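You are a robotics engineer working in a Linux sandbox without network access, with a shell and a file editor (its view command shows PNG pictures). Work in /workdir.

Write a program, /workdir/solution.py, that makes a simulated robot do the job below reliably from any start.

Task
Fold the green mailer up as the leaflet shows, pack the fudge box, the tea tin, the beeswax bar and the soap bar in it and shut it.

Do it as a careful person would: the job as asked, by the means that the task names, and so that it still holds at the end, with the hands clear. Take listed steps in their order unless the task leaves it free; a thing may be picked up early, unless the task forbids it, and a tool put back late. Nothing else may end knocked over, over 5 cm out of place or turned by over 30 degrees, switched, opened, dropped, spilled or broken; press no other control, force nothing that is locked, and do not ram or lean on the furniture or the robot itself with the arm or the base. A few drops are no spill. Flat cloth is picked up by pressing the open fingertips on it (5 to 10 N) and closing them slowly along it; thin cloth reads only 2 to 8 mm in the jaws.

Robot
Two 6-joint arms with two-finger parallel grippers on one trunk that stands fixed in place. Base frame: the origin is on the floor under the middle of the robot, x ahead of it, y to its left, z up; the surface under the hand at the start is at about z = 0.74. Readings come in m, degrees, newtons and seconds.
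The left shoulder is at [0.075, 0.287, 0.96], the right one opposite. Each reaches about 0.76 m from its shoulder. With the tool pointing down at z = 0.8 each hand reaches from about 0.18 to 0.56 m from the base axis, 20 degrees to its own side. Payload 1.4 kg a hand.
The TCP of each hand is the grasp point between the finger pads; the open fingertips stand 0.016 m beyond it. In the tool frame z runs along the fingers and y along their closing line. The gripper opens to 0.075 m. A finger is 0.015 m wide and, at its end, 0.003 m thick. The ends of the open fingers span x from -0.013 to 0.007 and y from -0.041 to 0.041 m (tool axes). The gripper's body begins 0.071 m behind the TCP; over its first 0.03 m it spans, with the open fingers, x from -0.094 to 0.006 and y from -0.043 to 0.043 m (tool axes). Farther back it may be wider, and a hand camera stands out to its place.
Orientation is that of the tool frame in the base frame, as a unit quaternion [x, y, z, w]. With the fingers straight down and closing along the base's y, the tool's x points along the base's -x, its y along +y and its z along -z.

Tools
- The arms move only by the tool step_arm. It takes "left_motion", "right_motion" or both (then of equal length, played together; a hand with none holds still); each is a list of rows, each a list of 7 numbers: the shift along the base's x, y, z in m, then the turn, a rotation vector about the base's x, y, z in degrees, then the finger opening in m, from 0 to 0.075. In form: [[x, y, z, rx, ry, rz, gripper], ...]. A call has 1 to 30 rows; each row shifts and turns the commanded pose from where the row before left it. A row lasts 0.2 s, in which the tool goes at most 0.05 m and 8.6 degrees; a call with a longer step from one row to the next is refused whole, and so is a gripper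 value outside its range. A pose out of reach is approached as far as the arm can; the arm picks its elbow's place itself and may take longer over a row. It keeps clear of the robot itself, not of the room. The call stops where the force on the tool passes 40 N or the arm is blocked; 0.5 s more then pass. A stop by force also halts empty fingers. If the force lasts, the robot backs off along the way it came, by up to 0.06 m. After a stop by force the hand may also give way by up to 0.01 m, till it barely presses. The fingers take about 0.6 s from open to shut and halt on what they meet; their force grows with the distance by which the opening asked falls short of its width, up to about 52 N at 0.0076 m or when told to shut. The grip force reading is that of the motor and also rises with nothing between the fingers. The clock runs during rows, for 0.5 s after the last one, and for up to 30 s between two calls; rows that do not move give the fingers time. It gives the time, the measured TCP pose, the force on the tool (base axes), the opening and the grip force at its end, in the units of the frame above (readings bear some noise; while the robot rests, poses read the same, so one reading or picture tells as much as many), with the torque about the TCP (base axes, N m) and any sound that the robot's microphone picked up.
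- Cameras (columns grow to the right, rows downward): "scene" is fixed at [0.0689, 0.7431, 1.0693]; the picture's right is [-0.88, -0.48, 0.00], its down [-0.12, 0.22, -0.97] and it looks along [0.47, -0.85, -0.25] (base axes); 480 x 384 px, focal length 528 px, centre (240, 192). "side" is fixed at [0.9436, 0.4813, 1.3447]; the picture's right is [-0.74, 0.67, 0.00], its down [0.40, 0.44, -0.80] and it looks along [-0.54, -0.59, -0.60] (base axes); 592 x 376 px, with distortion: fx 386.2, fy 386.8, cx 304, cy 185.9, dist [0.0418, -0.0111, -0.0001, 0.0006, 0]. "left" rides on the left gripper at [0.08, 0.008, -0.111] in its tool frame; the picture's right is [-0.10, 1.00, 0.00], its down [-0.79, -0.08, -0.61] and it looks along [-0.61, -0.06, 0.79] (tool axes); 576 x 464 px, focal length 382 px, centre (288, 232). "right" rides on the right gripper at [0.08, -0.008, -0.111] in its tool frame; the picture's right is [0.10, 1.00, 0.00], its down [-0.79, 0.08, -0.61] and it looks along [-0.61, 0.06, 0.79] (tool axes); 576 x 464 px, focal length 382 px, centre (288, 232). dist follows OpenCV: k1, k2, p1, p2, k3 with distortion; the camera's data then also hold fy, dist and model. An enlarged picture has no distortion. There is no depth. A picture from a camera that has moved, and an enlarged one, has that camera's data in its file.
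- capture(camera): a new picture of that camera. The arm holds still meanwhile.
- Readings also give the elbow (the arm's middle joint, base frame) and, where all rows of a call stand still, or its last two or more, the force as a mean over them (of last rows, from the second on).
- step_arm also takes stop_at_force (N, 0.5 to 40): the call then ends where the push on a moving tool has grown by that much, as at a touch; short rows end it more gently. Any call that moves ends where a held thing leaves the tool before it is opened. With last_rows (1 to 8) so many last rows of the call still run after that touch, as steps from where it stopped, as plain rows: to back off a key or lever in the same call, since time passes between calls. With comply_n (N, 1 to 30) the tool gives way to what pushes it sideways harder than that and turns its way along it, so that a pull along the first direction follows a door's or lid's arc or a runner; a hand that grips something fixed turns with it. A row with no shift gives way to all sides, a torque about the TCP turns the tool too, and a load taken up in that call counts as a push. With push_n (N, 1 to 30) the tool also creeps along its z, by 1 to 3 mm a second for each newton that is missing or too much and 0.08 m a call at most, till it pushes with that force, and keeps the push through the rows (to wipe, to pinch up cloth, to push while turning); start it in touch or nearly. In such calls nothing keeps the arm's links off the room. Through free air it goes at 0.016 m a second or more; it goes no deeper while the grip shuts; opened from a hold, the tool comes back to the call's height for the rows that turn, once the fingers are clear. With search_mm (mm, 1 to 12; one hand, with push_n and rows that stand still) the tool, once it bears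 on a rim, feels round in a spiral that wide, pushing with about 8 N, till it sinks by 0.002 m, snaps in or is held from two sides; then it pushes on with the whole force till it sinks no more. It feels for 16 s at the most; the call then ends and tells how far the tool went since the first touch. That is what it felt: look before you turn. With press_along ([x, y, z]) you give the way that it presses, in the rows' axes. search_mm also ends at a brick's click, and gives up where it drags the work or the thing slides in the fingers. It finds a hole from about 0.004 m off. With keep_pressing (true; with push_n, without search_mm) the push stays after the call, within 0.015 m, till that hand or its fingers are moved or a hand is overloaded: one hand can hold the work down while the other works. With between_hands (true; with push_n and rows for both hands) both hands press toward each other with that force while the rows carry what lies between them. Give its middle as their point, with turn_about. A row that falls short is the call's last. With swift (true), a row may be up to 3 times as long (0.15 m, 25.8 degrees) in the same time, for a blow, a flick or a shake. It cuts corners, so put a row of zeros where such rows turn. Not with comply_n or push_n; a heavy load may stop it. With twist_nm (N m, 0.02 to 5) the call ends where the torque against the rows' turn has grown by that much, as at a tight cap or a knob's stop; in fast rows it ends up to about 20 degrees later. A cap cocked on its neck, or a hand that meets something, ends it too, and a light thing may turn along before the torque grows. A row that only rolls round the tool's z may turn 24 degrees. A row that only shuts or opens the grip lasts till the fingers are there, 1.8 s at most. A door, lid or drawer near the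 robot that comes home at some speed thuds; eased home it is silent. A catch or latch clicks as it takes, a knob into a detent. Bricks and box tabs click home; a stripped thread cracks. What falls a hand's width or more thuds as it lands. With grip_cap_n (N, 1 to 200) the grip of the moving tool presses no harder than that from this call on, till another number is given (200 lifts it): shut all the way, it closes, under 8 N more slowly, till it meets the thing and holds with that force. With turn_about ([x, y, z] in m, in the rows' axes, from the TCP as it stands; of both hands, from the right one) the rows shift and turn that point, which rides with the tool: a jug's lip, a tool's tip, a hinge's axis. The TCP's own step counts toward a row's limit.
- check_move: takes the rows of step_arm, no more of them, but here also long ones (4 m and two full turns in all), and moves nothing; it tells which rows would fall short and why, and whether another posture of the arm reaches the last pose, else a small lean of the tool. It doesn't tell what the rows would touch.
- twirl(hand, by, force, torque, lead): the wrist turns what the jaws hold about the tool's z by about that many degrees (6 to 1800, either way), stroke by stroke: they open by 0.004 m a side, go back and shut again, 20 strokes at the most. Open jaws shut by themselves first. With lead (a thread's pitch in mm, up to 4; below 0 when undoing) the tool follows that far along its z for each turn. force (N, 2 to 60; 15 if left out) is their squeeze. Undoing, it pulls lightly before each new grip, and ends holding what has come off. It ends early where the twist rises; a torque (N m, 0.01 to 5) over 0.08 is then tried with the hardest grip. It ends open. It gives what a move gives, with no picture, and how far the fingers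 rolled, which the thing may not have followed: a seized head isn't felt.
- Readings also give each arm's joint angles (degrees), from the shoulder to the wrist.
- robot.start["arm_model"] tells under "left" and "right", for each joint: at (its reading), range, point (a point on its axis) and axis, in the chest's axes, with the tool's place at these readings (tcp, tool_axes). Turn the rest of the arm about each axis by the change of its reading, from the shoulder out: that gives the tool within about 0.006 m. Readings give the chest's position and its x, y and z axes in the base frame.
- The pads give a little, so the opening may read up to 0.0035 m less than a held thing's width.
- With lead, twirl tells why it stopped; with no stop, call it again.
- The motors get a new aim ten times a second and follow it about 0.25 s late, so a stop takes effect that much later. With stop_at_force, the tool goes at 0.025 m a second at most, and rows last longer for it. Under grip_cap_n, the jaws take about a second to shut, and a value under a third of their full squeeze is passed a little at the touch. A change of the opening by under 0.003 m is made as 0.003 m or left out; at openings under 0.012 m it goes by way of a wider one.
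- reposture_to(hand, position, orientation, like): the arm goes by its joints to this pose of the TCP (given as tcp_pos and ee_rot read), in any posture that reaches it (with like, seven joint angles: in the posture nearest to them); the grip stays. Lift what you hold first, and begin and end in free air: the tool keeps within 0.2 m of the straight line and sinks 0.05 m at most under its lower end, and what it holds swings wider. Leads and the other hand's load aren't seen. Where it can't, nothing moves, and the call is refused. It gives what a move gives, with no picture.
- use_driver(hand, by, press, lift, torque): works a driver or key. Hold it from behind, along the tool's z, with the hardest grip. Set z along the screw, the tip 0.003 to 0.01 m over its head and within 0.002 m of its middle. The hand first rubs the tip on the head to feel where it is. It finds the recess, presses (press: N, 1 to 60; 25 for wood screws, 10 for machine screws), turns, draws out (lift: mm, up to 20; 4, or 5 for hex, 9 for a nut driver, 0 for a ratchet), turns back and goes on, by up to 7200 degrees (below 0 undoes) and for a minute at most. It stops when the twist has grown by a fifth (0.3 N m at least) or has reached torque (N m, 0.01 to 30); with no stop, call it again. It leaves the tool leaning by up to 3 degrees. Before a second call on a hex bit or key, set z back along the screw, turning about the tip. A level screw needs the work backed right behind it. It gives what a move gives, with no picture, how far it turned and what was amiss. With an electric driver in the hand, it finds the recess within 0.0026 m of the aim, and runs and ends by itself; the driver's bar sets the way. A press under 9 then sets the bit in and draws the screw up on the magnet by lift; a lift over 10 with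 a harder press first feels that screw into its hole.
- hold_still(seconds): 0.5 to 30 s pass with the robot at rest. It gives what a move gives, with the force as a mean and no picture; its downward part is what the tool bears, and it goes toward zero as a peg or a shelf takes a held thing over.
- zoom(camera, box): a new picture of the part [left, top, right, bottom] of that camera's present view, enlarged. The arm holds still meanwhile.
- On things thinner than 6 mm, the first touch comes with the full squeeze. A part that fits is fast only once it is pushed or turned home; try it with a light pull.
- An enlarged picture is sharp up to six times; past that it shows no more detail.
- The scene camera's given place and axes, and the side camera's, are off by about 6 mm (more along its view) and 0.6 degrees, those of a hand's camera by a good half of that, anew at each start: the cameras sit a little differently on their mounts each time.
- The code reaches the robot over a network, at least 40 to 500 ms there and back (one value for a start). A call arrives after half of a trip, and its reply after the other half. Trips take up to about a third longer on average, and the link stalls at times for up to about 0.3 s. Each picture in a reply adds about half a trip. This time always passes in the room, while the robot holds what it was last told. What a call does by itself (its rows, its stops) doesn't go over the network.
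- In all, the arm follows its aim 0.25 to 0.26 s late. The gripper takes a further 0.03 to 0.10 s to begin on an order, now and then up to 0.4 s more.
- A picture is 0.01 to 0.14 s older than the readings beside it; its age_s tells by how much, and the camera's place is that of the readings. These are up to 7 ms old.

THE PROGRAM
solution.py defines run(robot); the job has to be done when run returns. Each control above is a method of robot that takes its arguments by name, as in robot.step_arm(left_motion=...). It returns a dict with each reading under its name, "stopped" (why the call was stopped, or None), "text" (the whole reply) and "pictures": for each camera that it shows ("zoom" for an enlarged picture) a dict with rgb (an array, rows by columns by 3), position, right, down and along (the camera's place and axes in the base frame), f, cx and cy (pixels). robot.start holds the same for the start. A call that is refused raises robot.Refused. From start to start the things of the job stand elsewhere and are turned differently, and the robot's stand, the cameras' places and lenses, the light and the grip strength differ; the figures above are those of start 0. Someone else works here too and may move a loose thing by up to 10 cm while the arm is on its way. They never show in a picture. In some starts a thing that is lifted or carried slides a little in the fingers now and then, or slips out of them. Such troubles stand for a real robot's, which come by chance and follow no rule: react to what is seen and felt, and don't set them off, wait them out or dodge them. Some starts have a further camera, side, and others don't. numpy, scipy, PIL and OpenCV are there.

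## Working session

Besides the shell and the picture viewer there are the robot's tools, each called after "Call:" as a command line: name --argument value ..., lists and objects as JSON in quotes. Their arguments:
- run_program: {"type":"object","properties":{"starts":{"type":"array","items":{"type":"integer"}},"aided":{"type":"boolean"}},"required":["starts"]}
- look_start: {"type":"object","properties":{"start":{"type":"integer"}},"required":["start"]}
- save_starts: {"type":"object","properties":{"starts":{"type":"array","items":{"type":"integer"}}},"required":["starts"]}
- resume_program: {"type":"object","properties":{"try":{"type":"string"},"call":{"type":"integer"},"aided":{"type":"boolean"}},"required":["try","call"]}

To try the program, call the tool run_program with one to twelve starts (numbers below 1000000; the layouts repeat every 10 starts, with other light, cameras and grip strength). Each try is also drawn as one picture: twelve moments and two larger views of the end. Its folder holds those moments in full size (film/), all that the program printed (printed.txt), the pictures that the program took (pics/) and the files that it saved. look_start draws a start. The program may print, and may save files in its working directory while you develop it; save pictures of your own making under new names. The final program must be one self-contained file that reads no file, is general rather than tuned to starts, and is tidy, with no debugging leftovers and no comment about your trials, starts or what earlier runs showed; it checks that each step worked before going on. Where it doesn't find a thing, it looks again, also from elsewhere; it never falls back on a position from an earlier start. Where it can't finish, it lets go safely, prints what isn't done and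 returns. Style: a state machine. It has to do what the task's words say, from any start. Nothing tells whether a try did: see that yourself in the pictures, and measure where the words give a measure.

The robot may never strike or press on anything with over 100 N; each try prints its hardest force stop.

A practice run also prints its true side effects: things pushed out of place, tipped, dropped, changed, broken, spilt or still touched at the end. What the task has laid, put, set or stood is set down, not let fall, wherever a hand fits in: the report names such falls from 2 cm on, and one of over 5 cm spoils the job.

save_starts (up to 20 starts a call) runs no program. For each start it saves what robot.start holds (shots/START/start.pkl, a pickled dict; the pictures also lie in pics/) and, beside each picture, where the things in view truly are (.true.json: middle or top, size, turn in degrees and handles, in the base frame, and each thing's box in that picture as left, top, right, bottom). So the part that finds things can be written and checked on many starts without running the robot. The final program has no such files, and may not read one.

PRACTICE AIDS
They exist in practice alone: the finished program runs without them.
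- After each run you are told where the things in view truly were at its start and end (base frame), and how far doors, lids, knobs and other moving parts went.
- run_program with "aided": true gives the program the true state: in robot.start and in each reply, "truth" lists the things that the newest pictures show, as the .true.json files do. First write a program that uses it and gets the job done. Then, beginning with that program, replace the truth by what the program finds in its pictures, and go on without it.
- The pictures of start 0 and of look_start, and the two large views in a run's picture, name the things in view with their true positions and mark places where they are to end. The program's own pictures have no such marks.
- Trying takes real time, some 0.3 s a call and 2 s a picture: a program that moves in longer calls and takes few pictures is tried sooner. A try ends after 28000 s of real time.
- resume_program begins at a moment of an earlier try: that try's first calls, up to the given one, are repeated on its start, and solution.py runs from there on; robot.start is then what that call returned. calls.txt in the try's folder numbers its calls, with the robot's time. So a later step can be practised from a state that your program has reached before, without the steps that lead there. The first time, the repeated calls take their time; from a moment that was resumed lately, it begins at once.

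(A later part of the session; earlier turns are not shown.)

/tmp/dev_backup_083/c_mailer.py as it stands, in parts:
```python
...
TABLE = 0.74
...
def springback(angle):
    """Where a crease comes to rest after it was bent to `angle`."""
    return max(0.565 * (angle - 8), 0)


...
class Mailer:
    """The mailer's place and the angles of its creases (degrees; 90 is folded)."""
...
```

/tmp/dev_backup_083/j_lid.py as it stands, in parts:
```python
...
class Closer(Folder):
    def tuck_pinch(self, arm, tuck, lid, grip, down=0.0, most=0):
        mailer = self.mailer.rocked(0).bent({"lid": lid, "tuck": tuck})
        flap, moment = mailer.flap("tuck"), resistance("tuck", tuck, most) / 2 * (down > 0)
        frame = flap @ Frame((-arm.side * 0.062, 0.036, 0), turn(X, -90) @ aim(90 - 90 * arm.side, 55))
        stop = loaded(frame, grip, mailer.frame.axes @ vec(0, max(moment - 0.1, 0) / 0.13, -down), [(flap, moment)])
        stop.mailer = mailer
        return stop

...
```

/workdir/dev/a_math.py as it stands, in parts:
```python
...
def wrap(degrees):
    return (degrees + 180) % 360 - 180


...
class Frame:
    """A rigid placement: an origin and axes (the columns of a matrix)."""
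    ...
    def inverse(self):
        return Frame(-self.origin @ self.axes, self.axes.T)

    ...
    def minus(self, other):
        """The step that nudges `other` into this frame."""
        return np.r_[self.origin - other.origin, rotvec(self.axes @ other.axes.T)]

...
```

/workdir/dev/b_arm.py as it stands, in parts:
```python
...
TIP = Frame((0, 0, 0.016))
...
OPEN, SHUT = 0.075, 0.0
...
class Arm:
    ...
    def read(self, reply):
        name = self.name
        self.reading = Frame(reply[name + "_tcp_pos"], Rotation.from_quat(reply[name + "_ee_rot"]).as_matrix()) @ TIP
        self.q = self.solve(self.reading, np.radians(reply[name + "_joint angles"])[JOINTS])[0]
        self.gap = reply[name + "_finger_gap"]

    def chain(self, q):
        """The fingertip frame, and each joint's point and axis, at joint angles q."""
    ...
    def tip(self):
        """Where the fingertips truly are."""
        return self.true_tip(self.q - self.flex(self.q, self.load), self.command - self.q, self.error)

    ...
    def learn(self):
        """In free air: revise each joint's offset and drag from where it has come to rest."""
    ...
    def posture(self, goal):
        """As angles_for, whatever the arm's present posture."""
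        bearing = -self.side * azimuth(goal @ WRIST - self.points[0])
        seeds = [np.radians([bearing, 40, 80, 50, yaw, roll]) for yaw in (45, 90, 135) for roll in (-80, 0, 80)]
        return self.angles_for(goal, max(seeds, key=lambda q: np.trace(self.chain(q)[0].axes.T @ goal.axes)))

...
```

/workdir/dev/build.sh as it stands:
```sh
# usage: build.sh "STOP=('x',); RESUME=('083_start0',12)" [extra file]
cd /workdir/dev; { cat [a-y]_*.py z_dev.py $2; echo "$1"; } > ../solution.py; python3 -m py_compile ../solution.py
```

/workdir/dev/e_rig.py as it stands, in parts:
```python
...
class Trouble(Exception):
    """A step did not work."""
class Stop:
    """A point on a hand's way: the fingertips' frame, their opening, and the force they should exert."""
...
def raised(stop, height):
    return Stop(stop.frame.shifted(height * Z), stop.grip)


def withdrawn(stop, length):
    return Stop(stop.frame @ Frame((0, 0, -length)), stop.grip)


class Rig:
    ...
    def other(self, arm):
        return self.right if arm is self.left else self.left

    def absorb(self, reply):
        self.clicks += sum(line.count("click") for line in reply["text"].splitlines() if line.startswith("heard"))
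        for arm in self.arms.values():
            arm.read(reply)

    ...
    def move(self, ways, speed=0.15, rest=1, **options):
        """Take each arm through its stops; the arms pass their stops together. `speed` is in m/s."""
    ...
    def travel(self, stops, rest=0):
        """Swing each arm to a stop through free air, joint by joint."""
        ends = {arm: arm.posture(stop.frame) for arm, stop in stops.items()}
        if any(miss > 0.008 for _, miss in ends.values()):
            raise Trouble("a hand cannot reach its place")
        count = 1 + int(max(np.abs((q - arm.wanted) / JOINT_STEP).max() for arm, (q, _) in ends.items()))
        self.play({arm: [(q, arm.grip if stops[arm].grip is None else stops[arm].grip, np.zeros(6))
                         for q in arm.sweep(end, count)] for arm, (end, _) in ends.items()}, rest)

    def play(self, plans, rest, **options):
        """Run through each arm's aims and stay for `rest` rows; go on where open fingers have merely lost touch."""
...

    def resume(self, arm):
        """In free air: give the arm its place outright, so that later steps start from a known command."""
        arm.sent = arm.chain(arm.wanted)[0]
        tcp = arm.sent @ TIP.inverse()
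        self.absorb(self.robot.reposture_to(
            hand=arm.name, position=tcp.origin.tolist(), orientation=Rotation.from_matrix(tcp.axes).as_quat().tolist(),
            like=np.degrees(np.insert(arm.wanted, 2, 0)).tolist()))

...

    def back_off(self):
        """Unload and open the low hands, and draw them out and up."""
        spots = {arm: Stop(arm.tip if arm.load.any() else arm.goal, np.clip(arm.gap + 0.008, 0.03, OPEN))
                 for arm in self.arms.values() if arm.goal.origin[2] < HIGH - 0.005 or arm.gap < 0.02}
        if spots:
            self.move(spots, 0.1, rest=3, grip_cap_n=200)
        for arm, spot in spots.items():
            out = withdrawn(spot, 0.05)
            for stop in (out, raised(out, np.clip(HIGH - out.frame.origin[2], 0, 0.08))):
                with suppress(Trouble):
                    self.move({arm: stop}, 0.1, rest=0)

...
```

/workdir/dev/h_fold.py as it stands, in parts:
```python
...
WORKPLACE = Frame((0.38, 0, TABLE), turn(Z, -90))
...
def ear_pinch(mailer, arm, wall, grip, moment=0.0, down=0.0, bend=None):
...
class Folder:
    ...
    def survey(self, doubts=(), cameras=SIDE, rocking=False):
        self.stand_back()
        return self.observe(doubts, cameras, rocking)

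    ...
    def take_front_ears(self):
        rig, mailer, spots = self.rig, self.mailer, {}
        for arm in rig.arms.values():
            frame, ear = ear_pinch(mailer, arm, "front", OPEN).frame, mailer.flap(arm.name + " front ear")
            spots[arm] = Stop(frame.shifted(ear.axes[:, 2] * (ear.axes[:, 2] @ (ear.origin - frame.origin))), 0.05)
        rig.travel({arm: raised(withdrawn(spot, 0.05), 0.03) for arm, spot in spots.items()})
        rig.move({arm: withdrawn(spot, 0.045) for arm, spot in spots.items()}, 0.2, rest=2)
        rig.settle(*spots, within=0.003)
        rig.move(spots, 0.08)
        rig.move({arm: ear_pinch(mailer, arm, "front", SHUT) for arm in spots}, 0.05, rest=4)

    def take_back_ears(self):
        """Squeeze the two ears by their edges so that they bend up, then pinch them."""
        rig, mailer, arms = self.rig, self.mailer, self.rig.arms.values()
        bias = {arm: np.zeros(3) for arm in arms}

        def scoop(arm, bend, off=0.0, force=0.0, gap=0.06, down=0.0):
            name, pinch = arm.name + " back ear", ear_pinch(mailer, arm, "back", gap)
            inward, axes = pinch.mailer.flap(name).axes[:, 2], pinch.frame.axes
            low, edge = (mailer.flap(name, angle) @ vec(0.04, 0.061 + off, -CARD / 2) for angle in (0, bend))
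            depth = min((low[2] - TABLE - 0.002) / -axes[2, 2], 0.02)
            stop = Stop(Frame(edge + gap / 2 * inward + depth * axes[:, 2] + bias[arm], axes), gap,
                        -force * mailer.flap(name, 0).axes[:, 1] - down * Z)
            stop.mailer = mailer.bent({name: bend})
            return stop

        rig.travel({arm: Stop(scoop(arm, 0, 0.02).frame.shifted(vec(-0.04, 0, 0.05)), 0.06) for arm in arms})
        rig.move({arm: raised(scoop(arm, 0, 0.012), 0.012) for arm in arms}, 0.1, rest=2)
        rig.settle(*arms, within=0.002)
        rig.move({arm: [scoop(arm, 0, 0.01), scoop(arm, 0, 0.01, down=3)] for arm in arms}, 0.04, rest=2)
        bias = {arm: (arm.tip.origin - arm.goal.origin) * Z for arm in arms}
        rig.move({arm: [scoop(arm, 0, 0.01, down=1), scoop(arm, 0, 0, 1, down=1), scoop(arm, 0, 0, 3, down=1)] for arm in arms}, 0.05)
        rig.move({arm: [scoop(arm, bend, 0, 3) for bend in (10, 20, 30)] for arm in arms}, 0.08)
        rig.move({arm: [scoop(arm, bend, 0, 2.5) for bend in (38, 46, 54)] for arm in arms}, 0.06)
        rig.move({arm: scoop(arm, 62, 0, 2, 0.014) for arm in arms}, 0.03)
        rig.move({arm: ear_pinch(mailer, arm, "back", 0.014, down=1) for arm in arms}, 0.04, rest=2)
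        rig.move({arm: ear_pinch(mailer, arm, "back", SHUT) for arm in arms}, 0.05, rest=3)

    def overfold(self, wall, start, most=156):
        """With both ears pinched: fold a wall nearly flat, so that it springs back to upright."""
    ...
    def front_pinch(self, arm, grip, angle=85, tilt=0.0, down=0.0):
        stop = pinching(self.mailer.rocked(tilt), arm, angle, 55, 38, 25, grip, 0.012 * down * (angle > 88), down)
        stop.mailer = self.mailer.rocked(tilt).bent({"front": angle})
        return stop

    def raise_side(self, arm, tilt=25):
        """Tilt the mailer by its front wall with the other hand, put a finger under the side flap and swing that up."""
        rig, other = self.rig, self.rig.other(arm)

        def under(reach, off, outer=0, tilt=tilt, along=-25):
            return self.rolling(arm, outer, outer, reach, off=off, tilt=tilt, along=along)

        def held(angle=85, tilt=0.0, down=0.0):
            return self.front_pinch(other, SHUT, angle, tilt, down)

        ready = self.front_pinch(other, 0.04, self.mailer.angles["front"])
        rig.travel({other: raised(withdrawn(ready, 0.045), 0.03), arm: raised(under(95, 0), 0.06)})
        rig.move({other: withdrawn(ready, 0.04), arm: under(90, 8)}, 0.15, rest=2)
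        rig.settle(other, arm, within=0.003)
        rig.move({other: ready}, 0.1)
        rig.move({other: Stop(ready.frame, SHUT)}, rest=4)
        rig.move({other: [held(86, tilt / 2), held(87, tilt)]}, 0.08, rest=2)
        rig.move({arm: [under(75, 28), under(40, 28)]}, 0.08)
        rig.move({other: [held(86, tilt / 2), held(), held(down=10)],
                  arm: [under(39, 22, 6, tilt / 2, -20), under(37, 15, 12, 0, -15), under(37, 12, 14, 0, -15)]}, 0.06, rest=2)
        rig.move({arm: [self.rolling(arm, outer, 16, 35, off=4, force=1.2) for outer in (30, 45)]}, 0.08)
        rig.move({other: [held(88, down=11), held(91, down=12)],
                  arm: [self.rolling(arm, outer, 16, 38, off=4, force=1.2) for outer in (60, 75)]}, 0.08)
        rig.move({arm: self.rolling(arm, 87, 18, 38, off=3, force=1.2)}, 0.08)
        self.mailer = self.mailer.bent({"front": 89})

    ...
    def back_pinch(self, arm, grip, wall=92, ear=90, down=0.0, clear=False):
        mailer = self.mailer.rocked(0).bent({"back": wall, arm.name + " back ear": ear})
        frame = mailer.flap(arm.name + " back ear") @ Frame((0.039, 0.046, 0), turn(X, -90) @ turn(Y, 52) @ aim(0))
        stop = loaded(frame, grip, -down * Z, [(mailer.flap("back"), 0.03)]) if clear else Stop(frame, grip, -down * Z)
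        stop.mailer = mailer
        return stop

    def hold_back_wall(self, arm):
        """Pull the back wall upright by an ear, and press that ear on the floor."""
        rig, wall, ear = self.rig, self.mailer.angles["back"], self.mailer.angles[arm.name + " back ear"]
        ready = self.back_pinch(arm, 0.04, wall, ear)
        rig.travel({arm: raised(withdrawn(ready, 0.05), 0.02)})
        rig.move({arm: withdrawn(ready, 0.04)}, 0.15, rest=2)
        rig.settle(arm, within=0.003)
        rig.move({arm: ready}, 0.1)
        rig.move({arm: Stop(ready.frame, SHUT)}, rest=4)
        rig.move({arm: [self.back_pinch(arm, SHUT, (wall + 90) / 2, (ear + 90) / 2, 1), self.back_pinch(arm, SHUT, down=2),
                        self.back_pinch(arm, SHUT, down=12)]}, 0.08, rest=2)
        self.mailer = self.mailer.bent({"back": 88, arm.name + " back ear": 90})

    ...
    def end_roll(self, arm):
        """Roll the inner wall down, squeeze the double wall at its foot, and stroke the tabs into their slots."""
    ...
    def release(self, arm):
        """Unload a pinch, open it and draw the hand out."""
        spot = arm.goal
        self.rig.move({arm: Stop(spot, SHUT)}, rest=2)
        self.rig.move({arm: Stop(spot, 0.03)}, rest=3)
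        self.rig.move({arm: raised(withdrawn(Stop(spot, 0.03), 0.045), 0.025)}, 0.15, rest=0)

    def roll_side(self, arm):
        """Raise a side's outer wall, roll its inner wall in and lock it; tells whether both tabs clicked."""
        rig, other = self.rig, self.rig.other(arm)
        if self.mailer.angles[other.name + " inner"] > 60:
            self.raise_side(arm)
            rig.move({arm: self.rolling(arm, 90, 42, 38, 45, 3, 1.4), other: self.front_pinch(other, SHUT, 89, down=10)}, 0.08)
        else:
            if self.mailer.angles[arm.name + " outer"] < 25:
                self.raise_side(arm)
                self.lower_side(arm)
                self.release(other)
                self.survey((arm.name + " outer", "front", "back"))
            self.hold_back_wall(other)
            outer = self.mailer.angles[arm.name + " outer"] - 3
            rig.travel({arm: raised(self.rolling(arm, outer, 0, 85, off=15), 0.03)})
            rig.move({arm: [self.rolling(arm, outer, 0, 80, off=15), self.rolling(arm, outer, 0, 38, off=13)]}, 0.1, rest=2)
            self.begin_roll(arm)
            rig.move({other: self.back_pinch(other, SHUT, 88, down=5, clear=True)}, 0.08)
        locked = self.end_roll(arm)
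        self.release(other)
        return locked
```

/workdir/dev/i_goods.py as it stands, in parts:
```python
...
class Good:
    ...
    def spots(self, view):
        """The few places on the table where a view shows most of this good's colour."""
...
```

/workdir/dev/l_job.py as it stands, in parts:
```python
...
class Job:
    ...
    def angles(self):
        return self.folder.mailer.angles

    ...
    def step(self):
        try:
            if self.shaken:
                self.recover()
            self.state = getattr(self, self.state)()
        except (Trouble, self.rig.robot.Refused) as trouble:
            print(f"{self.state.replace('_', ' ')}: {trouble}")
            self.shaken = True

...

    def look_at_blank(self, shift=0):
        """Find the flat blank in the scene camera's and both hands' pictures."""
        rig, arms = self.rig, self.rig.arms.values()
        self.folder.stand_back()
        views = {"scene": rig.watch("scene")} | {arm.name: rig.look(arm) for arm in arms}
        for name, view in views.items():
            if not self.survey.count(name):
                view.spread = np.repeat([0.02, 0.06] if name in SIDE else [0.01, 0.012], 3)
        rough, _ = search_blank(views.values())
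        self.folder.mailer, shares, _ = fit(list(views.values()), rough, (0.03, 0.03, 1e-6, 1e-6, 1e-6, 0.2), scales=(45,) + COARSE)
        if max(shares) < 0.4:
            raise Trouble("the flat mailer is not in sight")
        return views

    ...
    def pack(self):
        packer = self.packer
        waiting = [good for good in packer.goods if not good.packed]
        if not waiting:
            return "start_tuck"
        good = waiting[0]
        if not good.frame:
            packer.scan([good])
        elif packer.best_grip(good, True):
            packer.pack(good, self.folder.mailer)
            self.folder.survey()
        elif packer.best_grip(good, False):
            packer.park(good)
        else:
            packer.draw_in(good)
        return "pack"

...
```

```bash
cd /workdir/dev; cat j_lid.py k_pack.py
```

```text
# ---------------------------------------------------------------- the lid

class Closer(Folder):
    def tuck_pinch(self, arm, tuck, lid, grip, down=0.0, most=0):
        mailer = self.mailer.rocked(0).bent({"lid": lid, "tuck": tuck})
        flap, moment = mailer.flap("tuck"), resistance("tuck", tuck, most) / 2 * (down > 0)
        frame = flap @ Frame((-arm.side * 0.062, 0.036, 0), turn(X, -90) @ aim(90 - 90 * arm.side, 55))
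        stop = loaded(frame, grip, mailer.frame.axes @ vec(0, max(moment - 0.1, 0) / 0.13, -down), [(flap, moment)])
        stop.mailer = mailer
        return stop

    def start_tuck(self):
        """Pinch the tuck flap and bend it forward, pressing down the lid so that the box stays put."""
        rig, arms, lid = self.rig, self.rig.arms.values(), self.mailer.angles["lid"]
        ready = {arm: self.tuck_pinch(arm, 0, lid, 0.04) for arm in arms}
        rig.travel({arm: withdrawn(spot, 0.06) for arm, spot in ready.items()})
        rig.move({arm: withdrawn(spot, 0.045) for arm, spot in ready.items()}, 0.15, rest=2)
        rig.settle(*arms, within=0.003)
        rig.move(ready, 0.08)
        rig.move({arm: Stop(spot.frame, SHUT) for arm, spot in ready.items()}, rest=4)
        for way in ([(8, 4), (20, 7)], [(35, 8), (50, 9)], [(70, 10)], [(85, 11)], [(102, 12)]):
            rig.move({arm: [self.tuck_pinch(arm, tuck, -3, SHUT, down) for tuck, down in way] for arm in arms}, 0.08, rest=2)
        rig.move({arm: [self.tuck_pinch(arm, tuck, -1, SHUT, down, 102) for tuck, down in ((80, 8), (65, 4), (54, 0.1))] for arm in arms}, 0.08, rest=2)
        self.mailer = self.mailer.bent({"lid": 0, "tuck": 54})
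        self.drop_ears()

    def straddling(self, name, angle, along, reach, bank, heading, lean, off=0.0, clear=0.0, force=0.0, down=0.0):
        """One fingertip on a lid flap's outer face, the other behind the lid."""
        mailer = self.mailer.rocked(0).bent({name: angle})
        flap, flush = mailer.flap(name), mailer.flap(name, 0)
        axes, push = flush.axes @ turn(X, -90 - bank), force * flap.axes[:, 2]
        tip = flap @ vec(along * MM, reach * MM, -CARD / 2 - off * MM)
        gap = max((flush.inverse() @ tip)[2] + CARD / 2 + clear * MM, 0) / np.cos(np.radians(bank))
        frame = Frame(tip - gap / 2 * (flush.axes @ turn(X, -bank))[:, 2], axes @ aim(heading, lean))
        stop = Stop(frame, gap, push - down * Z, np.cross(tip - frame.origin, push))
        stop.mailer = mailer
        return stop

    def finish_tuck(self):
        """Push the tuck flap down with one finger, then squeeze it flat on the lid, so that it springs back to square."""
        rig, arm, now = self.rig, self.rig.right, self.mailer.angles["tuck"]
        self.mailer = self.mailer.bent({"lid": 3})

        def at(angle, reach, bank, off=0.0, clear=0.0, force=0.0, down=0.0):
            return self.straddling("tuck", angle, 20, reach, bank, 180, 45, off, clear, force, down)

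        rig.travel({arm: raised(at(now, 40, 15, 15, 8), 0.02)})
        rig.move({arm: at(now, 40, 15, 12, 8)}, 0.1, rest=2)
        rig.settle(arm, within=0.003)
        for way in ([at(now, 42, 15, 0, 8, 1), at(70, 42, 18, 0, 8, 3)], [at(85, 42, 20, 0, 6, 6)], [at(100, 42, 20, 0, 3, 8)],
                    [at(115, 42, 20, 0, 0, 0, 7)], [at(130, 44, 18, 0, 0, 0, 5)], [at(150, 45, 10, 0, 0, 0, 3)]):
            rig.move({arm: way}, 0.06, rest=2)
        flat = at(176, 45, 0).frame
        rig.move({arm: Stop(flat, SHUT, -2 * Z)}, 0.06, rest=4)
        rig.move({arm: [at(150, 45, 10), at(125, 44, 18, 0, 2), at(100, 42, 20, 0, 6), at(92, 42, 20, 8, 8)]}, 0.08)
        rig.move({arm: raised(at(92, 42, 20, 12, 8), 0.04)}, 0.12, rest=0)
        self.mailer = self.mailer.bent({"lid": 0, "tuck": 94})

    def start_wings(self, most=92):
        """Pinch both wings and turn them forward."""
        rig, arms = self.rig, self.rig.arms.values()

        def pinch(arm, angle, grip=SHUT, before=0):
            mailer = self.mailer.rocked(0).bent({arm.name + " wing": angle})
            flap = mailer.flap(arm.name + " wing")
            frame = flap @ Frame((0.06, 0.033, 0), turn(X, -90) @ aim(0, -22))
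            stop = Stop(frame, grip) if grip else loaded(frame, grip, -1.5 * Z, [(flap, resistance("wing", angle, before))])
            stop.mailer = mailer
            return stop

        ready, rest = {arm: pinch(arm, self.mailer.angles[arm.name + " wing"], 0.04) for arm in arms}, springback(most)
        rig.travel({arm: withdrawn(spot, 0.06) for arm, spot in ready.items()})
        rig.move({arm: withdrawn(spot, 0.04) for arm, spot in ready.items()}, 0.15, rest=2)
        rig.settle(*arms, within=0.003)
        rig.move(ready, 0.08)
        rig.move({arm: Stop(spot.frame, SHUT) for arm, spot in ready.items()}, rest=4)
        for angles in ((10, 30), (45, 60), (76, most)):
            rig.move({arm: [pinch(arm, angle) for angle in angles] for arm in arms}, 0.1, rest=2)
        rig.move({arm: [pinch(arm, angle, before=most) for angle in (76, 60, rest)] for arm in arms}, 0.1, rest=2)
        self.mailer = self.mailer.bent({arm.name + " wing": rest for arm in arms})
        rig.move({arm: pinch(arm, rest, 0.03) for arm in arms}, 0.05, rest=3)
        rig.move({arm: withdrawn(pinch(arm, rest, 0.03), 0.07) for arm in arms}, 0.12, rest=0)

    def finish_wings(self, most=166):
        """Push both wings inward at once, and squeeze them toward the lid so that they spring back to square."""
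        rig, arms = self.rig, self.rig.arms.values()

        def at(*poses):
            return {arm: [self.straddling(arm.name + " wing", angle, 72, reach, bank, 180, 35, *rest)
                          for angle, reach, bank, *rest in poses] for arm in arms}

        now = min(self.mailer.angles[arm.name + " wing"] for arm in arms)
        rig.travel({arm: way[0] for arm, way in at((now, 75, 8, 30, 8)).items()})
        rig.move(at((now, 40, 13, 10, 8)), 0.1, rest=2)
        rig.settle(*arms, within=0.003)
        for poses in ([(now, 42, 15, 1, 8), (65, 42, 18, 2, 6, 1)], [(82, 42, 20, 2, 5, 2)], [(100, 42, 20, 2, 3, 3)],
                      [(120, 43, 18, 1, 0, 2)], [(140, 45, 12, 0, 0, 1)], [(most, 46, 3, 0, -1)]):
            rig.move(at(*poses), 0.06, rest=2)
        rig.move(at((140, 45, 12, 0, 2), (115, 43, 18, 2, 4), (90, 42, 18, 4, 6), (85, 42, 14, 14, 8)), 0.08)
        rig.move(at((85, 42, 8, 55, 8)), 0.12, rest=0)
        self.mailer = self.mailer.bent({arm.name + " wing": springback(most) for arm in arms})

    def shut_lid(self):
        """Hold the lid by its corner with the tuck flap squeezed in, swing it into the box and press it home."""
        rig, arm, start = self.rig, self.rig.right, self.mailer

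        def corner(lid, tuck=113, bank=28, off=0.0, clear=0.0, down=3.5):
            self.mailer = start.bent({"lid": lid})
            return self.straddling("tuck", tuck, 20, 29, bank, 180, 42, off, clear, 0, down)

        def press(lid, bank, gap, down):
            mailer = start.rocked(0).bent({"lid": lid, "tuck": 95})
            flush = mailer.flap("tuck", 0)
            axes, tip = flush.axes @ turn(X, -90 - bank), flush @ vec(0.02, -0.027, -CARD / 2)
            stop = Stop(Frame(tip + gap / 2 * (flush.axes @ turn(X, -bank))[:, 2], axes @ aim(180, 42)), gap, -down * Z)
            stop.mailer = mailer
            return stop

        lid, tuck = start.angles["lid"], start.angles["tuck"]
        rig.travel({arm: raised(corner(lid, tuck, 18, 12, 8, 0), 0.03)})
        rig.move({arm: corner(lid, tuck, 18, 10, 8, 0)}, 0.1, rest=2)
        rig.settle(arm, within=0.002)
        rig.move({arm: [corner(lid, tuck, 20, 0, 5, 0), corner(lid + 3, 106, 22, 0, 1, 2), corner(10, 113, 24)]}, 0.05, rest=2)
        for lids in ((20, 30), (40, 50), (58,), (65,), (72,)):
            rig.move({arm: [corner(lid) for lid in lids]}, 0.06, rest=2)
        rig.move({arm: [press(73, 45, 0.04, 4), press(74, 65, 0.04, 4), press(75, 78, 0.03, 4)]}, 0.06, rest=2)
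        for lid, gap, down in ((80, 0.014, 5), (85, 0.014, 7), (90, 0.014, 12), (90, 0.014, 20)):
            rig.move({arm: press(lid, lid + 6, gap, down)}, 0.05, rest=2)
        rig.move({arm: [press(90, 96, 0.014, 0), press(86, 92, 0.014, 0)]}, 0.05, rest=2)
        rig.move({arm: raised(press(86, 92, 0.014, 0), 0.08)}, 0.1, rest=0)
        self.mailer = start.bent({"lid": 90, "tuck": 90})


# ---------------------------------------------------------------- handling the goods

GOODS_GRIP = 10
GRIP_DEPTH = 0.009
# Where the left hand looks over the table from: x, y, heading and lean.
SCAN = [(0.31, 0.2, 0, 10), (0.42, 0.33, 0, 14), (0.33, 0.42, 65, 0), (0.31, 0.36, 0, -12), (0.33, 0.27, -70, 6)]


class Packer:
    """The hands' work on the goods."""

    def __init__(self, rig):
        self.rig, self.goods, self.scans = rig, list_goods(), 0
        self.bare = self.holding = None

    def scan(self, goods):
        """Look over the whole table, each time from a little elsewhere, for goods and for bare places."""
        rig, arms, views = self.rig, self.rig.arms.values(), []
        shift, self.scans = (0, 1, -1)[self.scans % 3], self.scans + 1
        for x, y, heading, lean in SCAN:
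            rig.travel({arm: Stop(Frame((x, arm.side * (y + 0.02 * shift), HIGH), aim(arm.side * (heading + 15 * shift), lean)), SHUT)
                        for arm in arms}, rest=3)
            views += [rig.look(arm) for arm in arms]
        self.bare = bare_table(views)
        for good in goods:
            good.frame = good.sight(views)
        for good in self.goods:
            if good.frame and not good.packed:
                self.bare |= self.distances(good.frame) < np.linalg.norm(good.size) / 2 + 0.012

    @staticmethod
    def distances(frame):
        return np.linalg.norm((table_grid(CELL) - frame.origin)[..., :2], axis=-1)

    def room(self, good):
        """For each cell of the table's grid, how far it is from anything but the table and this good."""
        free = self.bare.copy()
        for other in self.goods:
            if other is not good and other.frame:
                free &= self.distances(other.frame) > 0.045
        return cv2.distanceTransform(np.uint8(free), cv2.DIST_L2, 5) * CELL

    def arm_for(self, good):
        return self.rig.left if good.frame.origin[1] > 0 else self.rig.right

    def best_grip(self, good, packing):
        """The good's frame (of its two ways round), the lean and the bank that suit the arm best; None if none does."""
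        arm, options = self.arm_for(good), []
        for frame in (good.frame, good.frame @ Frame(axes=turn(Z, 180))):
            for lean in [good.lean] if packing else range(-10, 45, 9):
                for bank in (0,) if packing else (0, -8, 8):
                    tip = frame @ good.hold(lean, bank)
                    comfort = min(arm.comfort(tip), arm.comfort(tip.shifted(0.05 * Z)), 8)
                    if comfort > 3:
                        options.append((comfort - 0.03 * abs(lean - 15) - 0.3 * abs(bank), frame, lean, bank))
        return max(options, key=lambda option: option[0])[1:] if options else None

    def is_parked(self, good):
        """Whether it lies clear of the folding, and so that it can be taken for packing."""
        return abs(good.frame.origin[1]) > 0.375 and self.best_grip(good, True) is not None

    def parking_place(self, good, lean):
        arm, grid, room = self.arm_for(good), table_grid(CELL), self.room(good)
        aside = grid[..., 1] * arm.side
        merit = np.minimum(room, 0.075) - 0.15 * np.hypot(grid[..., 0] - 0.36, 2 * (aside - 0.44))
        usable = (room > 0.045) & (aside > 0.385)
        for point in grid[usable][np.argsort(-merit[usable])][:600:10]:
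            for heading in (0, 20, -20):
                frame = Frame(vec(*point[:2], TABLE), turn(Z, azimuth(point - arm.points[0]) + arm.side * heading))
                if min(arm.comfort(frame @ good.hold(slant)) for slant in (lean, good.lean)) > 8:
                    return frame
        raise Trouble(f"there is no free place for the {good.name}")

    def look_again(self, arm, good):
        """Find a good in the picture of a hand that is over it; tells whether it lies about where it was."""
        view, before = self.rig.look(arm), good.frame
        frame, clarity = good.locate(view, before, 0.02, 30)
        good.frame = frame if clarity > CLEARLY else good.sight([view])
        if good.frame is None:
            raise Trouble(f"the {good.name} is not where it was")
        step = good.frame.minus(before)
        return np.linalg.norm(step[:3]) < 0.015 and abs(step[5]) < 0.25

    def hover(self, arm, good, spot):
        """Bring a hand near a spot on a good and look; it rises again if the good is no longer there."""
        near = withdrawn(spot, 0.05)
        self.rig.travel({arm: raised(near, 0.04)})
        self.rig.move({arm: near}, 0.15, rest=3)
        if self.look_again(arm, good):
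            return True
        self.rig.move({arm: raised(near, 0.04)}, rest=0)
        return False

    def pick(self, good, packing):
        """Take a good off the table; tells whether that could be done from where it lies now."""
        rig, arm, opening = self.rig, self.arm_for(good), min(good.size[1] + 0.022, OPEN)
        good.frame, lean, bank = self.best_grip(good, packing)
        spot = Stop(good.frame @ good.hold(lean, bank), OPEN)
        if not self.hover(arm, good, spot):
            return False
        spot = Stop(good.frame @ good.hold(lean, bank), opening)
        rig.move({arm: withdrawn(spot, 0.022)}, 0.1, rest=2)
        rig.settle(arm, within=0.0015)
        rig.move({arm: spot}, 0.06)
        if arm.tip.origin[2] > spot.frame.origin[2] + 0.005:
            raise Trouble(f"a finger has landed on the {good.name}")
        rig.move({arm: Stop(spot.frame, SHUT)}, rest=6, grip_cap_n=GOODS_GRIP)
        self.holding = good, arm, good.hold(lean)
        self.check_grip()
        rig.move({arm: raised(Stop(spot.frame), 0.03)}, 0.08)
        self.check_grip()
        return True

    def check_grip(self):
        good, arm, _ = self.holding
        if abs(arm.gap - good.size[1]) > 0.006:
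            raise Trouble(f"the {good.name} is not in the fingers")

    def check_hold(self):
        """See how the good sits in the fingers; returns how far it has slid (m)."""
        good, arm, hold = self.holding
        view = self.rig.look(arm)
        frame, clarity = good.locate(view, arm.tip @ hold.inverse(), 0.012, 20, (0, 2, 4))
        return frame.inverse() @ arm.tip, clarity

    def put(self, frame):
        good, arm, hold = self.holding
        rig, spot = self.rig, Stop(frame @ hold)
        rig.move({arm: raised(spot, 0.024)}, 0.12, rest=2)
        rig.settle(arm, within=0.0015)
        self.check_grip()
        rig.move({arm: [spot, Stop(spot.frame, None, -1.5 * Z)]}, 0.06, rest=2)
        free = Stop(spot.frame, good.size[1] + 0.007)
        rig.move({arm: free}, rest=4)
        good.frame, self.holding = frame, None
        rig.move({arm: [withdrawn(free, 0.016), raised(withdrawn(free, 0.016), 0.07)]}, 0.12, rest=0, grip_cap_n=200)

    def give_up_hold(self):
        """Set down a good that is still in the fingers; one that has left them has to be looked for."""
        if self.holding:
            good, arm, hold = self.holding
            place, good.frame = good.frame, None
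            if abs(arm.gap - good.size[1]) < 0.006:
                self.rig.move({arm: raised(Stop(arm.goal), max(TABLE + 0.1 - arm.goal.origin[2], 0))})
                self.rig.travel({arm: raised(Stop(place @ hold), 0.09)})
                self.rig.resume(arm)
                self.put(place)
            self.holding = None

    def park(self, good):
        """Move a good out of the way."""
        place = self.parking_place(good, self.best_grip(good, False)[1])
        if self.pick(good, False):
            _, arm, hold = self.holding
            self.rig.travel({arm: raised(Stop(place @ hold), 0.035)})
            self.put(place)

    def draw_in(self, good):
        """Slide a good that cannot be gripped where it lies toward the arm's easy reach, with the fingertips on its top."""
        rig, arm, room, grid = self.rig, self.arm_for(good), self.room(good), table_grid(CELL)

        def on_top(point, heading, force=(0, 0, 0)):
            frame = arm.outreach(Frame(vec(*point[:2], TABLE + good.size[2]), aim(heading)))
            return Stop(frame.shifted(np.abs(frame.axes[2, :2]) @ (0.006, 0.003) * Z), SHUT, force)

        heading = min(azimuth(good.frame.origin - arm.points[0]) + vec(0, 50, -50, 95, -95),
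                      key=lambda heading: on_top(good.frame.origin, heading).frame.axes[2, 2])
        if self.hover(arm, good, on_top(good.frame.origin, heading)):
            start, reach = good.frame.origin, np.linalg.norm((grid - arm.points[0])[..., :2], axis=-1)
            merit = (np.minimum(room, 0.06) - 0.25 * self.distances(good.frame) - np.maximum(reach - 0.46, 0)
                     - np.maximum(0.36 - grid[..., 0], 0) - (self.distances(good.frame) < 0.03))
            end = grid.reshape(-1, 3)[np.argmax(merit)]
            rig.move({arm: raised(on_top(start, heading), 0.01)}, 0.1, rest=2)
            rig.settle(arm, within=0.003)
            press = 2 * unit((end - start) * (X + Y)) - 6 * Z
            rig.move({arm: [on_top(start, heading, -6 * Z)] + [on_top(point, heading, press) for point in np.linspace(start, end, 5)]}, 0.06)
            last = on_top(end, heading)
            rig.move({arm: [last, raised(last, 0.01), withdrawn(last, 0.09)]}, 0.1, rest=3)
            good.frame = good.frame.shifted((end - start) * (X + Y))
            self.look_again(arm, good)

    def slot(self, mailer, good):
        x, y, heading, bank = good.slot
        lift = CARD + good.size[1] / 2 * np.sin(np.radians(abs(bank)))
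        return mailer.frame @ Frame((x * MM, y * MM, lift), turn(Z, 90 + heading) @ turn(X, bank))

    def pack(self, good, mailer):
        """Carry a good over the side wall and lay it in its slot."""
        if self.pick(good, True):
            rig, (_, arm, hold), slot = self.rig, self.holding, self.slot(mailer.rocked(0), good)
            beside = Stop(Frame(mailer.frame @ vec(-arm.side * 0.2, -0.02, 0.04), slot.axes) @ hold)
            rig.travel({arm: beside}, rest=2)
            self.check_hold()
            rig.move({arm: [raised(beside, 0.045), raised(Stop(slot @ hold), 0.08)]}, 0.12, rest=0)
            self.put(slot)
            good.packed = True
```

```bash
cd /workdir; sed -n '/^29[89]\b\|^30[0-5]\b/p' runs/089_start4/calls.txt | cut -c1-250; grep -rh "joints allow" runs/*/log.txt runs/*/printed.txt 2>/dev/null | cut -c1-300 | sort | uniq -c | sort -rn | head -5; cat dev/zz_off.py dev/zz_dry.py; cat dev/a_math.py | sed -n 1,101p
```

```text
298 538.3 s step_arm
299 540.4 s step_arm
300 542.6 s step_arm
301 545.6 s step_arm
302 547.1 s step_arm
303 550.0 s step_arm
304 551.6 s step_arm
305 552.8 s step_arm
      1 left joints allow a turn about the tool's z of: [100.0, -150.0]
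import os; exec(open('/workdir/dev/lib.py').read()); os.chdir('/tmp'); exec(open('/workdir/dev/z_dev.py').read()); P=print=_print
def show_good(path):
    v,fr,reach,spin,free,name=load(path); g=[g for g in list_goods() if g.name==name][0]; f,c=g.locate(v,fr,reach,spin,free)
    im=v.rgb.copy(); im[v.hidden>0]=im[v.hidden>0]*.7+50
    for F,col in ((fr,(0,255,255)),(f,(255,0,255))): cv2.polylines(im,[np.int32(v.project(g.corners(F))[[1,3,7,5]]*16)],True,col,1,16,4)
    return im[...,::-1]
def mosaic(vs,cell=.0025):
    g=np.ascontiguousarray(table_grid(cell)[::-1].transpose(1,0,2)[::-1]); acc=0; w=1e-6
    for v in vs:
        c,seen=v.sample(v.rgb.astype(np.float32),g); k=(seen/np.linalg.norm(g-v.frame.origin,axis=-1)**8)[...,None]; acc=acc+c*k; w=w+k
    mos=np.uint8(acc/w)[...,::-1].copy(); b=cv2.resize(np.uint8(_bare(vs))[::-1].T[::-1].copy(),mos.shape[1::-1],interpolation=0)
    cv2.drawContours(mos,cv2.findContours(b,cv2.RETR_LIST,1)[0],-1,(255,0,255),1); return mos
exec(open('/workdir/dev/zz_check.py').read())
import sys
class Dry:
    """Offline stand-in for Rig: prints the margins of each move."""
    def __init__(s):
        s.arms={'left':L,'right':R}; s.left,s.right=L,R; s.at={a:Folder.lookout(None,a) for a in (L,R)}; s.clicks=0; s.cards=True
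        for a in (L,R): s.put(a,s.at[a])
    def other(s,a): return R if a is L else L
    def put(s,a,st):
        st=Stop(st.frame,a.grip if st.grip is None else st.grip,*st.load.reshape(2,3)); s.at[a]=st; q=joints(a,st); a.q=a.wanted=a.command=q; a.grip=a.gap=st.grip; return st
    def move(s,ways,speed=0,rest=0,depth=1,**k):
        ways={a:w if isinstance(w,list) else [w] for a,w in ways.items()}; fr=sys._getframe(depth)
        for a,w in ways.items():
            rows=[]
            for i,st in enumerate(w):
                last=s.at[a]; m=getattr(st,'mailer',None) or s.folder.mailer
                mid=Stop(last.frame.blend(st.frame,.5),last.grip if st.grip is None else st.grip,*((last.load+st.load)/2).reshape(2,3))
                r0=check(a,mid,m,s.at[s.other(a)],quiet=True,lim=0)
                r=check(a,s.put(a,st),m,s.at[s.other(a)],quiet=True,skip=.012,lim=10); rows.append((*np.minimum(r[:4],r0[:4]),r[4]))
            print(f'{fr.f_code.co_name}:{fr.f_lineno} {a.name[0]}',*[f'{n} {min(r[j] for r in rows):.0f}@{np.argmin([r[j] for r in rows])}' for j,n in enumerate(('slack','body','table','other')) if min(r[j] for r in rows)<(15,25,20,40)[j]],
                  *([f'[{i}]'+','.join(f'{d}:{p}/{n}' for d,p,n in r[4][:3]) for i,r in enumerate(rows) if r[4]] if s.cards else []))
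    def travel(s,stops,rest=0):
        for a,st in stops.items():
            g=a.grip if st.grip is None else st.grip; way=[]
            for q in np.linspace(a.wanted,joints(a,Stop(st.frame)),9)[1:]: way.append(Stop(a.chain(q)[0],g))
            s.move({a:way},depth=2)
    def settle(s,*a,**k): pass
    def grip(s,a,g,**k): a.grip=g
def dry(m):
    rig=Dry(); f=Folder(rig,m); rig.folder=f; f.observe=lambda *a,**k:1.0; return rig,f
import re
from collections import Counter
from contextlib import suppress
from functools import cached_property

import cv2
import numpy as np
from scipy.optimize import least_squares
from scipy.spatial import cKDTree
from scipy.spatial.transform import Rotation

# ---------------------------------------------------------------- geometry

X, Y, Z = np.eye(3)
MM = 0.001
CUBE = np.array([(x, y, z) for x in (-1, 1) for y in (-1, 1) for z in (-1, 1)])


def vec(*values):
    return np.array(values, float)


def unit(v):
    return v / np.linalg.norm(v)


def rot(v):
    """Rotation matrix of a rotation vector in radians."""
    return cv2.Rodrigues(np.asarray(v, float))[0]


def turn(axis, degrees):
    return rot(np.asarray(axis, float) * np.radians(degrees))


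def rotvec(matrix):
    return Rotation.from_matrix(matrix).as_rotvec()


def orthonormal(matrix):
    u, _, vt = np.linalg.svd(matrix)
    return u @ vt


def wrap(degrees):
    return (degrees + 180) % 360 - 180


def polar(degrees):
    return vec(np.cos(np.radians(degrees)), np.sin(np.radians(degrees)), 0)


def azimuth(v):
    return np.degrees(np.arctan2(v[1], v[0]))


def aim(heading, lean=0.0, bank=0.0):
    """Tool axes with the fingers' sloping edge toward `heading`.

    The fingers point down, then forward by `lean` and to the left by `bank` (degrees).
    """
    return turn(Z, heading) @ turn(X, bank) @ turn(Y, -lean) @ np.diag([-1.0, 1.0, -1.0])


class Frame:
    """A rigid placement: an origin and axes (the columns of a matrix)."""

    def __init__(self, origin=(0, 0, 0), axes=np.eye(3)):
        self.origin, self.axes = np.array(origin, float), axes

    def __matmul__(self, other):
        if isinstance(other, Frame):
            return Frame(self @ other.origin, self.axes @ other.axes)
        return np.asarray(other) @ self.axes.T + self.origin

    def inverse(self):
        return Frame(-self.origin @ self.axes, self.axes.T)

    def shifted(self, by):
        return Frame(self.origin + by, self.axes)

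    def nudged(self, step):
        """Shifted by step[:3] and turned about its origin by the rotation vector step[3:]."""
        return Frame(self.origin + step[:3], rot(step[3:]) @ self.axes)

    def minus(self, other):
        """The step that nudges `other` into this frame."""
        return np.r_[self.origin - other.origin, rotvec(self.axes @ other.axes.T)]

    def blend(self, other, share):
        return self.nudged(share * other.minus(self))

    @property
    def yaw(self):
        return azimuth(self.axes[:, 0])


def swing(point, axis, degrees):
    """The motion that turns about a line."""
    axes = turn(axis, degrees)
    return Frame(point - axes @ point, axes)
```

```bash
cd /workdir/dev; python3 - <<'E'
import re
def sub(f,a,b,n=1):
    s=open(f).read(); assert a in s,(f,a); open(f,'w').write(s.replace(a,b) if n==0 else s.replace(a,b,n))
open('ed.py','w').write('''def sub(f,a,b,n=1):
    f='/workdir/dev/'+f; s=open(f).read(); assert a in s,(f,a[:60]); open(f,'w').write(s.replace(a,b) if n==0 else s.replace(a,b,n))
def between(f,a,b,new):
    f='/workdir/dev/'+f; s=open(f).read(); i=s.index(a); j=s.index(b,i+1) if b else len(s); open(f,'w').write(s[:i]+new+s[j:])
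''')
E
mv ed.py /workdir/ed.py; cd /workdir; python3 - <<'E'
from ed import *
sub('b_arm.py','''    @property
    def push(self):''','''    @property
    def miss(self):
        """How far the fingertips are from their goal (m); a degree counts as a good millimetre and a half."""
        step = self.tip.minus(self.goal)
        return max(np.linalg.norm(step[:3]), np.linalg.norm(step[3:]) / 11)

    @property
    def push(self):''')
between('e_rig.py','    def resume(self','    def back_off','''    def resume(self, arm, beyond=0.004):
        """In free air: give an arm that is astray its command outright, since rows that fall short leave that unknown."""
        if arm.miss >= beyond:
            arm.sent = arm.chain(arm.command)[0]
            tcp = arm.sent @ TIP.inverse()
            self.absorb(self.robot.reposture_to(
                hand=arm.name, position=tcp.origin.tolist(), orientation=Rotation.from_matrix(tcp.axes).as_quat().tolist(),
                like=np.degrees(np.insert(arm.command, 2, 0)).tolist()))

    def settle(self, *arms, within=0.001):
        """In free air: correct the commands till the fingertips are where they are wanted."""
        before = {arm: (arm.trim.copy(), arm.drag.copy()) for arm in arms}
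        for arm in arms:
            self.resume(arm)
        for _ in range(4):
            astray = [arm for arm in arms if arm.miss > within]
            if not astray:
                return
            for arm in astray:
                arm.learn()
            self.play({arm: [(arm.wanted, arm.grip, arm.load)] for arm in astray}, 1)
        if max(arm.miss for arm in arms) > 0.006:
            for arm in arms:
                arm.trim, arm.drag = before[arm]
            raise Trouble("something is in the way of a hand")

    def pinch(self, spots, back=0.045, rise=0.03):
        """Bring each hand's open fingers from `back` round the card at its spot, and shut them on it."""
        self.travel({arm: raised(withdrawn(spot, back + 0.005), rise) for arm, spot in spots.items()})
        self.move({arm: withdrawn(spot, back) for arm, spot in spots.items()}, 0.15, rest=2)
        self.settle(*spots, within=0.003)
        self.move(spots, 0.08)
        self.move({arm: Stop(spot.frame, SHUT) for arm, spot in spots.items()}, rest=4)
        self.check_pinch(*spots)

    def check_pinch(self, *arms):
        for arm in arms:
            if not 0.0009 < arm.gap < 0.007:
                raise Trouble(f"the {arm.name} hand has not got the card")

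''')
sub('e_rig.py','''        ends = {arm: arm.posture(stop.frame) for arm, stop in stops.items()}
''','''        for arm in stops:
            self.resume(arm)
        ends = {arm: arm.posture(stop.frame) for arm, stop in stops.items()}
''')
sub('l_job.py','self.rig.resume(arm)','self.rig.resume(arm, 0)')
sub('k_pack.py','self.rig.resume(arm)','self.rig.resume(arm, 0)')
# use the pinch helper
sub('h_fold.py','''        rig.travel({arm: raised(withdrawn(spot, 0.05), 0.03) for arm, spot in spots.items()})
        rig.move({arm: withdrawn(spot, 0.045) for arm, spot in spots.items()}, 0.2, rest=2)
        rig.settle(*spots, within=0.003)
        rig.move(spots, 0.08)
        rig.move({arm: ear_pinch(mailer, arm, "front", SHUT) for arm in spots}, 0.05, rest=4)
''','''        rig.pinch(spots)
        rig.move({arm: ear_pinch(mailer, arm, "front", SHUT) for arm in spots}, 0.05)
''')
sub('h_fold.py','''        rig.move({arm: ear_pinch(mailer, arm, "back", SHUT) for arm in arms}, 0.05, rest=3)
''','''        rig.move({arm: ear_pinch(mailer, arm, "back", SHUT) for arm in arms}, 0.05, rest=3)
        rig.check_pinch(*arms)
''')
between('h_fold.py','        ready = self.front_pinch(other, 0.04, self.mailer.angles["front"])','        rig.move({other: [held(86, tilt / 2), held(87','''        rig.travel({arm: raised(under(95, 0), 0.06)})
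        rig.pinch({other: self.front_pinch(other, 0.04, self.mailer.angles["front"])})
        rig.move({arm: under(90, 8)}, 0.15, rest=2)
        rig.settle(arm, within=0.003)
''')
between('h_fold.py','        ready = self.back_pinch(arm, 0.04, wall, ear)','        rig.move({arm: [self.back_pinch(arm, SHUT, (wall','''        rig.pinch({arm: self.back_pinch(arm, 0.04, wall, ear)}, rise=0.02)
''')
sub('h_fold.py','''        locked = self.end_roll(arm)
        self.release(other)
''','''        locked = self.end_roll(arm)
        if self.mailer.angles[other.name + " inner"] < 60:
            rig.move({other: self.back_pinch(other, SHUT, 88, 78, down=6)}, 0.08)
        self.release(other)
''')
sub('h_fold.py','''    def roll_side(self, arm):''','''    def square_up(self, place):
        """Slide the mailer to a place by its front wall."""
        arm = self.rig.left if self.mailer.frame.origin[1] + 0.002 * wrap(self.mailer.frame.yaw + 90) > 0 else self.rig.right
        angle = self.mailer.angles["front"]
        self.rig.pinch({arm: self.front_pinch(arm, 0.04, angle)})
        self.mailer = Mailer(place, self.mailer.angles)
        self.rig.move({arm: self.front_pinch(arm, SHUT, angle)}, 0.05, rest=2)
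        self.release(arm)

    def roll_side(self, arm):''')
between('j_lid.py','        ready = {arm: self.tuck_pinch','        for way in ([(8, 4)','''        rig.pinch({arm: self.tuck_pinch(arm, 0, lid, 0.04) for arm in arms}, rise=0)
''')
between('j_lid.py','        ready, rest = {arm: pinch(arm','        for angles in ((10, 30)','''        rest = springback(most)
        rig.pinch({arm: pinch(arm, self.mailer.angles[arm.name + " wing"], 0.04) for arm in arms}, rise=0)
''')
sub('l_job.py','''            self.state = getattr(self, self.state)()
''','''            self.state = getattr(self, self.state)()
''')
sub('l_job.py','''    def look_at_blank(self''','''    def square_up(self, x=0.385, within=0.012):
        """Bring the mailer back before the robot if it has strayed; tells whether it had."""
        place = Frame((x, 0, TABLE), WORKPLACE.axes)
        miss = self.folder.mailer.frame.minus(place)
        if abs(miss[0]) < within and abs(miss[1]) < 0.02 and abs(miss[5]) < 0.07:
            return False
        self.folder.square_up(place)
        self.folder.survey()
        return True

    def look_at_blank(self''')
sub('l_job.py','''        good = waiting[0]
        if not good.frame:
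''','''        good = waiting[0]
        if self.square_up():
            pass
        elif not good.frame:
''')
E
cd dev; cat i_goods.py; sh build.sh "STOP=('start_tuck',); RESUME=('089*',401)"
```

```text
# ---------------------------------------------------------------- the goods

SIDES = np.array([X, Y, -X, -Y])


class Good:
    """A flat thing to be packed. Its frame lies under its middle, with x along its length.

    `tint` picks out its colour from the logarithms of red, green and blue; `solid` tells that its sides share it.
    `slot` is its x, y, heading and bank in the mailer's frame, and `lean` the slant of the grip that gets it there.
    """

    def __init__(self, name, size, tint, solid, slot, lean):
        self.name, self.size, self.tint, self.solid = name, vec(*size) * MM, tint, solid
        self.slot, self.lean, self.frame, self.packed = slot, lean, None, False

    def hold(self, lean, bank=0):
        """Where the fingertips are when they hold it, in its own frame."""
        return Frame((0, 0, self.size[2] - GRIP_DEPTH), aim(0, lean, bank))

    def corners(self, frame):
        return frame @ ((CUBE + Z) * self.size / 2)

    def shade(self, view):
        shade = np.clip(self.tint(*view.tones.transpose(2, 0, 1)), 0, 1)
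        return cv2.morphologyEx(cv2.GaussianBlur(shade, (0, 0), 0.7), cv2.MORPH_CLOSE, np.ones((5, 5)))

    def contrasts(self, view, shade, origins, axes, width):
        """For each placement, how well points along the four edges stand out, and which of them are in sight."""
        half, count = self.size / 2, len(origins)
        rim = (SIDES[:, None] + np.linspace(-0.85, 0.85, 10)[:, None] * np.roll(SIDES, 1, 0)[:, None]) * half
        probes = rim[:, :, None] + SIDES[:, None, None] * vec(-1, -0.4, 0.4, 1)[:, None] * width
        facing = np.einsum("nji,nj->ni", axes, view.frame.origin - origins) @ SIDES.T > np.abs(SIDES) @ half
        local = probes + np.where(facing & self.solid, 0, self.size[2])[..., None, None, None] * Z
        values, seen = view.sample(shade, local.reshape(count, -1, 3) @ axes.transpose(0, 2, 1) + origins[:, None])
        seen = seen.reshape(count, 4, -1, 4).all(-1)
        return values.reshape(count, 4, -1, 4) @ vec(0.5, 0.5, -0.5, -0.5) * seen, seen

    def locate(self, view, frame, reach, spin, free=(0, 1, 5)):
        """The best placement within `reach` (m) and `spin` (degrees) of a guess, and how clearly it shows.

        `free` names the two shifts and the turn that are searched, in the good's own axes.
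        """
        shade, steps = self.shade(view), vec(5 * MM, 5 * MM, np.radians(10))
        counts = np.ceil(vec(reach, reach, np.radians(spin)) / steps)
        for width in (12 * MM, 4 * MM, 2 * MM, 2 * MM):
            grid = np.stack(np.meshgrid(*[np.arange(-n, n + 1) for n in counts]), -1).reshape(-1, 3)
            nudges = np.zeros((len(grid), 6))
            nudges[:, free] = grid * steps
            origins, axes = frame @ nudges[:, :3], frame.axes @ Rotation.from_rotvec(nudges[:, 3:]).as_matrix()
            contrast, seen = self.contrasts(view, shade, origins, axes, width)
            best = np.argmax(contrast.sum((1, 2)))
            frame, steps, counts = Frame(origins[best], axes[best]), steps / 2.5, (3, 3, 3)
        (contrast,), (seen,) = self.contrasts(view, shade, frame.origin[None], frame.axes[None], 6 * MM)
        edges = [np.median(c[s]) for c, s in zip(contrast, seen) if s.sum() > 2]
        top = np.stack(np.meshgrid(*[np.linspace(-0.45, 0.45, 9)] * 2, 1), -1)[:, :, 0] * self.size
        inside, shown = view.sample(shade, frame @ top)
        return frame, min(*edges, np.median(inside[shown])) if len(edges) > 2 and shown.mean() > 0.5 else 0

    def spots(self, view):
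        """The few places on the table where a view shows most of this good's colour."""
        grid = table_grid(0.005) + (self.size[2] - CARD) * Z
        shade, seen = view.sample(self.shade(view), grid)
        seen = np.float32(seen & (np.linalg.norm(grid - view.frame.origin, axis=-1) < 0.7))
        inner, outer = (cv2.GaussianBlur(shade * seen, (0, 0), size) / (cv2.GaussianBlur(seen, (0, 0), size) + 0.05) for size in (3, 9))
        blobs = (inner - outer) * seen
        peaks = (blobs == cv2.dilate(blobs, np.ones((9, 9)))) & (blobs > 0.1)
        return [vec(*point[:2], TABLE) for point in grid[peaks][np.argsort(-blobs[peaks])[:4]]]

    def sight(self, views):
        """Where it lies on the table, by the view that shows it best; None if none does."""
        best = (0, None)
        for view in views:
            for spot in self.spots(view):
                frame, clarity = self.locate(view, Frame(spot), 0.015, 90)
                if clarity > CLEARLY:
                    best = max(best, (clarity / np.linalg.norm(spot - view.frame.origin) ** 2, frame), key=lambda pair: pair[0])
        return best[1]


CLEARLY = 0.2


def list_goods():
    """In the order of packing."""
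    return [Good("beeswax bar", (70, 36, 17), lambda r, g, b: 2.2 * (np.minimum(r, g) - b - 0.08), True, (58, 37, 90, -22), 20),
            Good("tea tin", (74, 50, 18), lambda r, g, b: 2.2 * (np.minimum(b - r, 3 * (b - g)) - 0.5), True, (-3, -14, 0, 0), 23),
            Good("soap bar", (72, 46, 18), lambda r, g, b: 2.2 * (b + np.minimum(r + 0.1, 0) - 0.06), False, (58, -20, 0, -8), 23),
            Good("fudge box", (78, 52, 18), lambda r, g, b: 2.5 * (np.minimum(r - g, 0.35 + 2 * (b - g)) - 0.15), True, (-61, -10, 0, 10), 22)]
```

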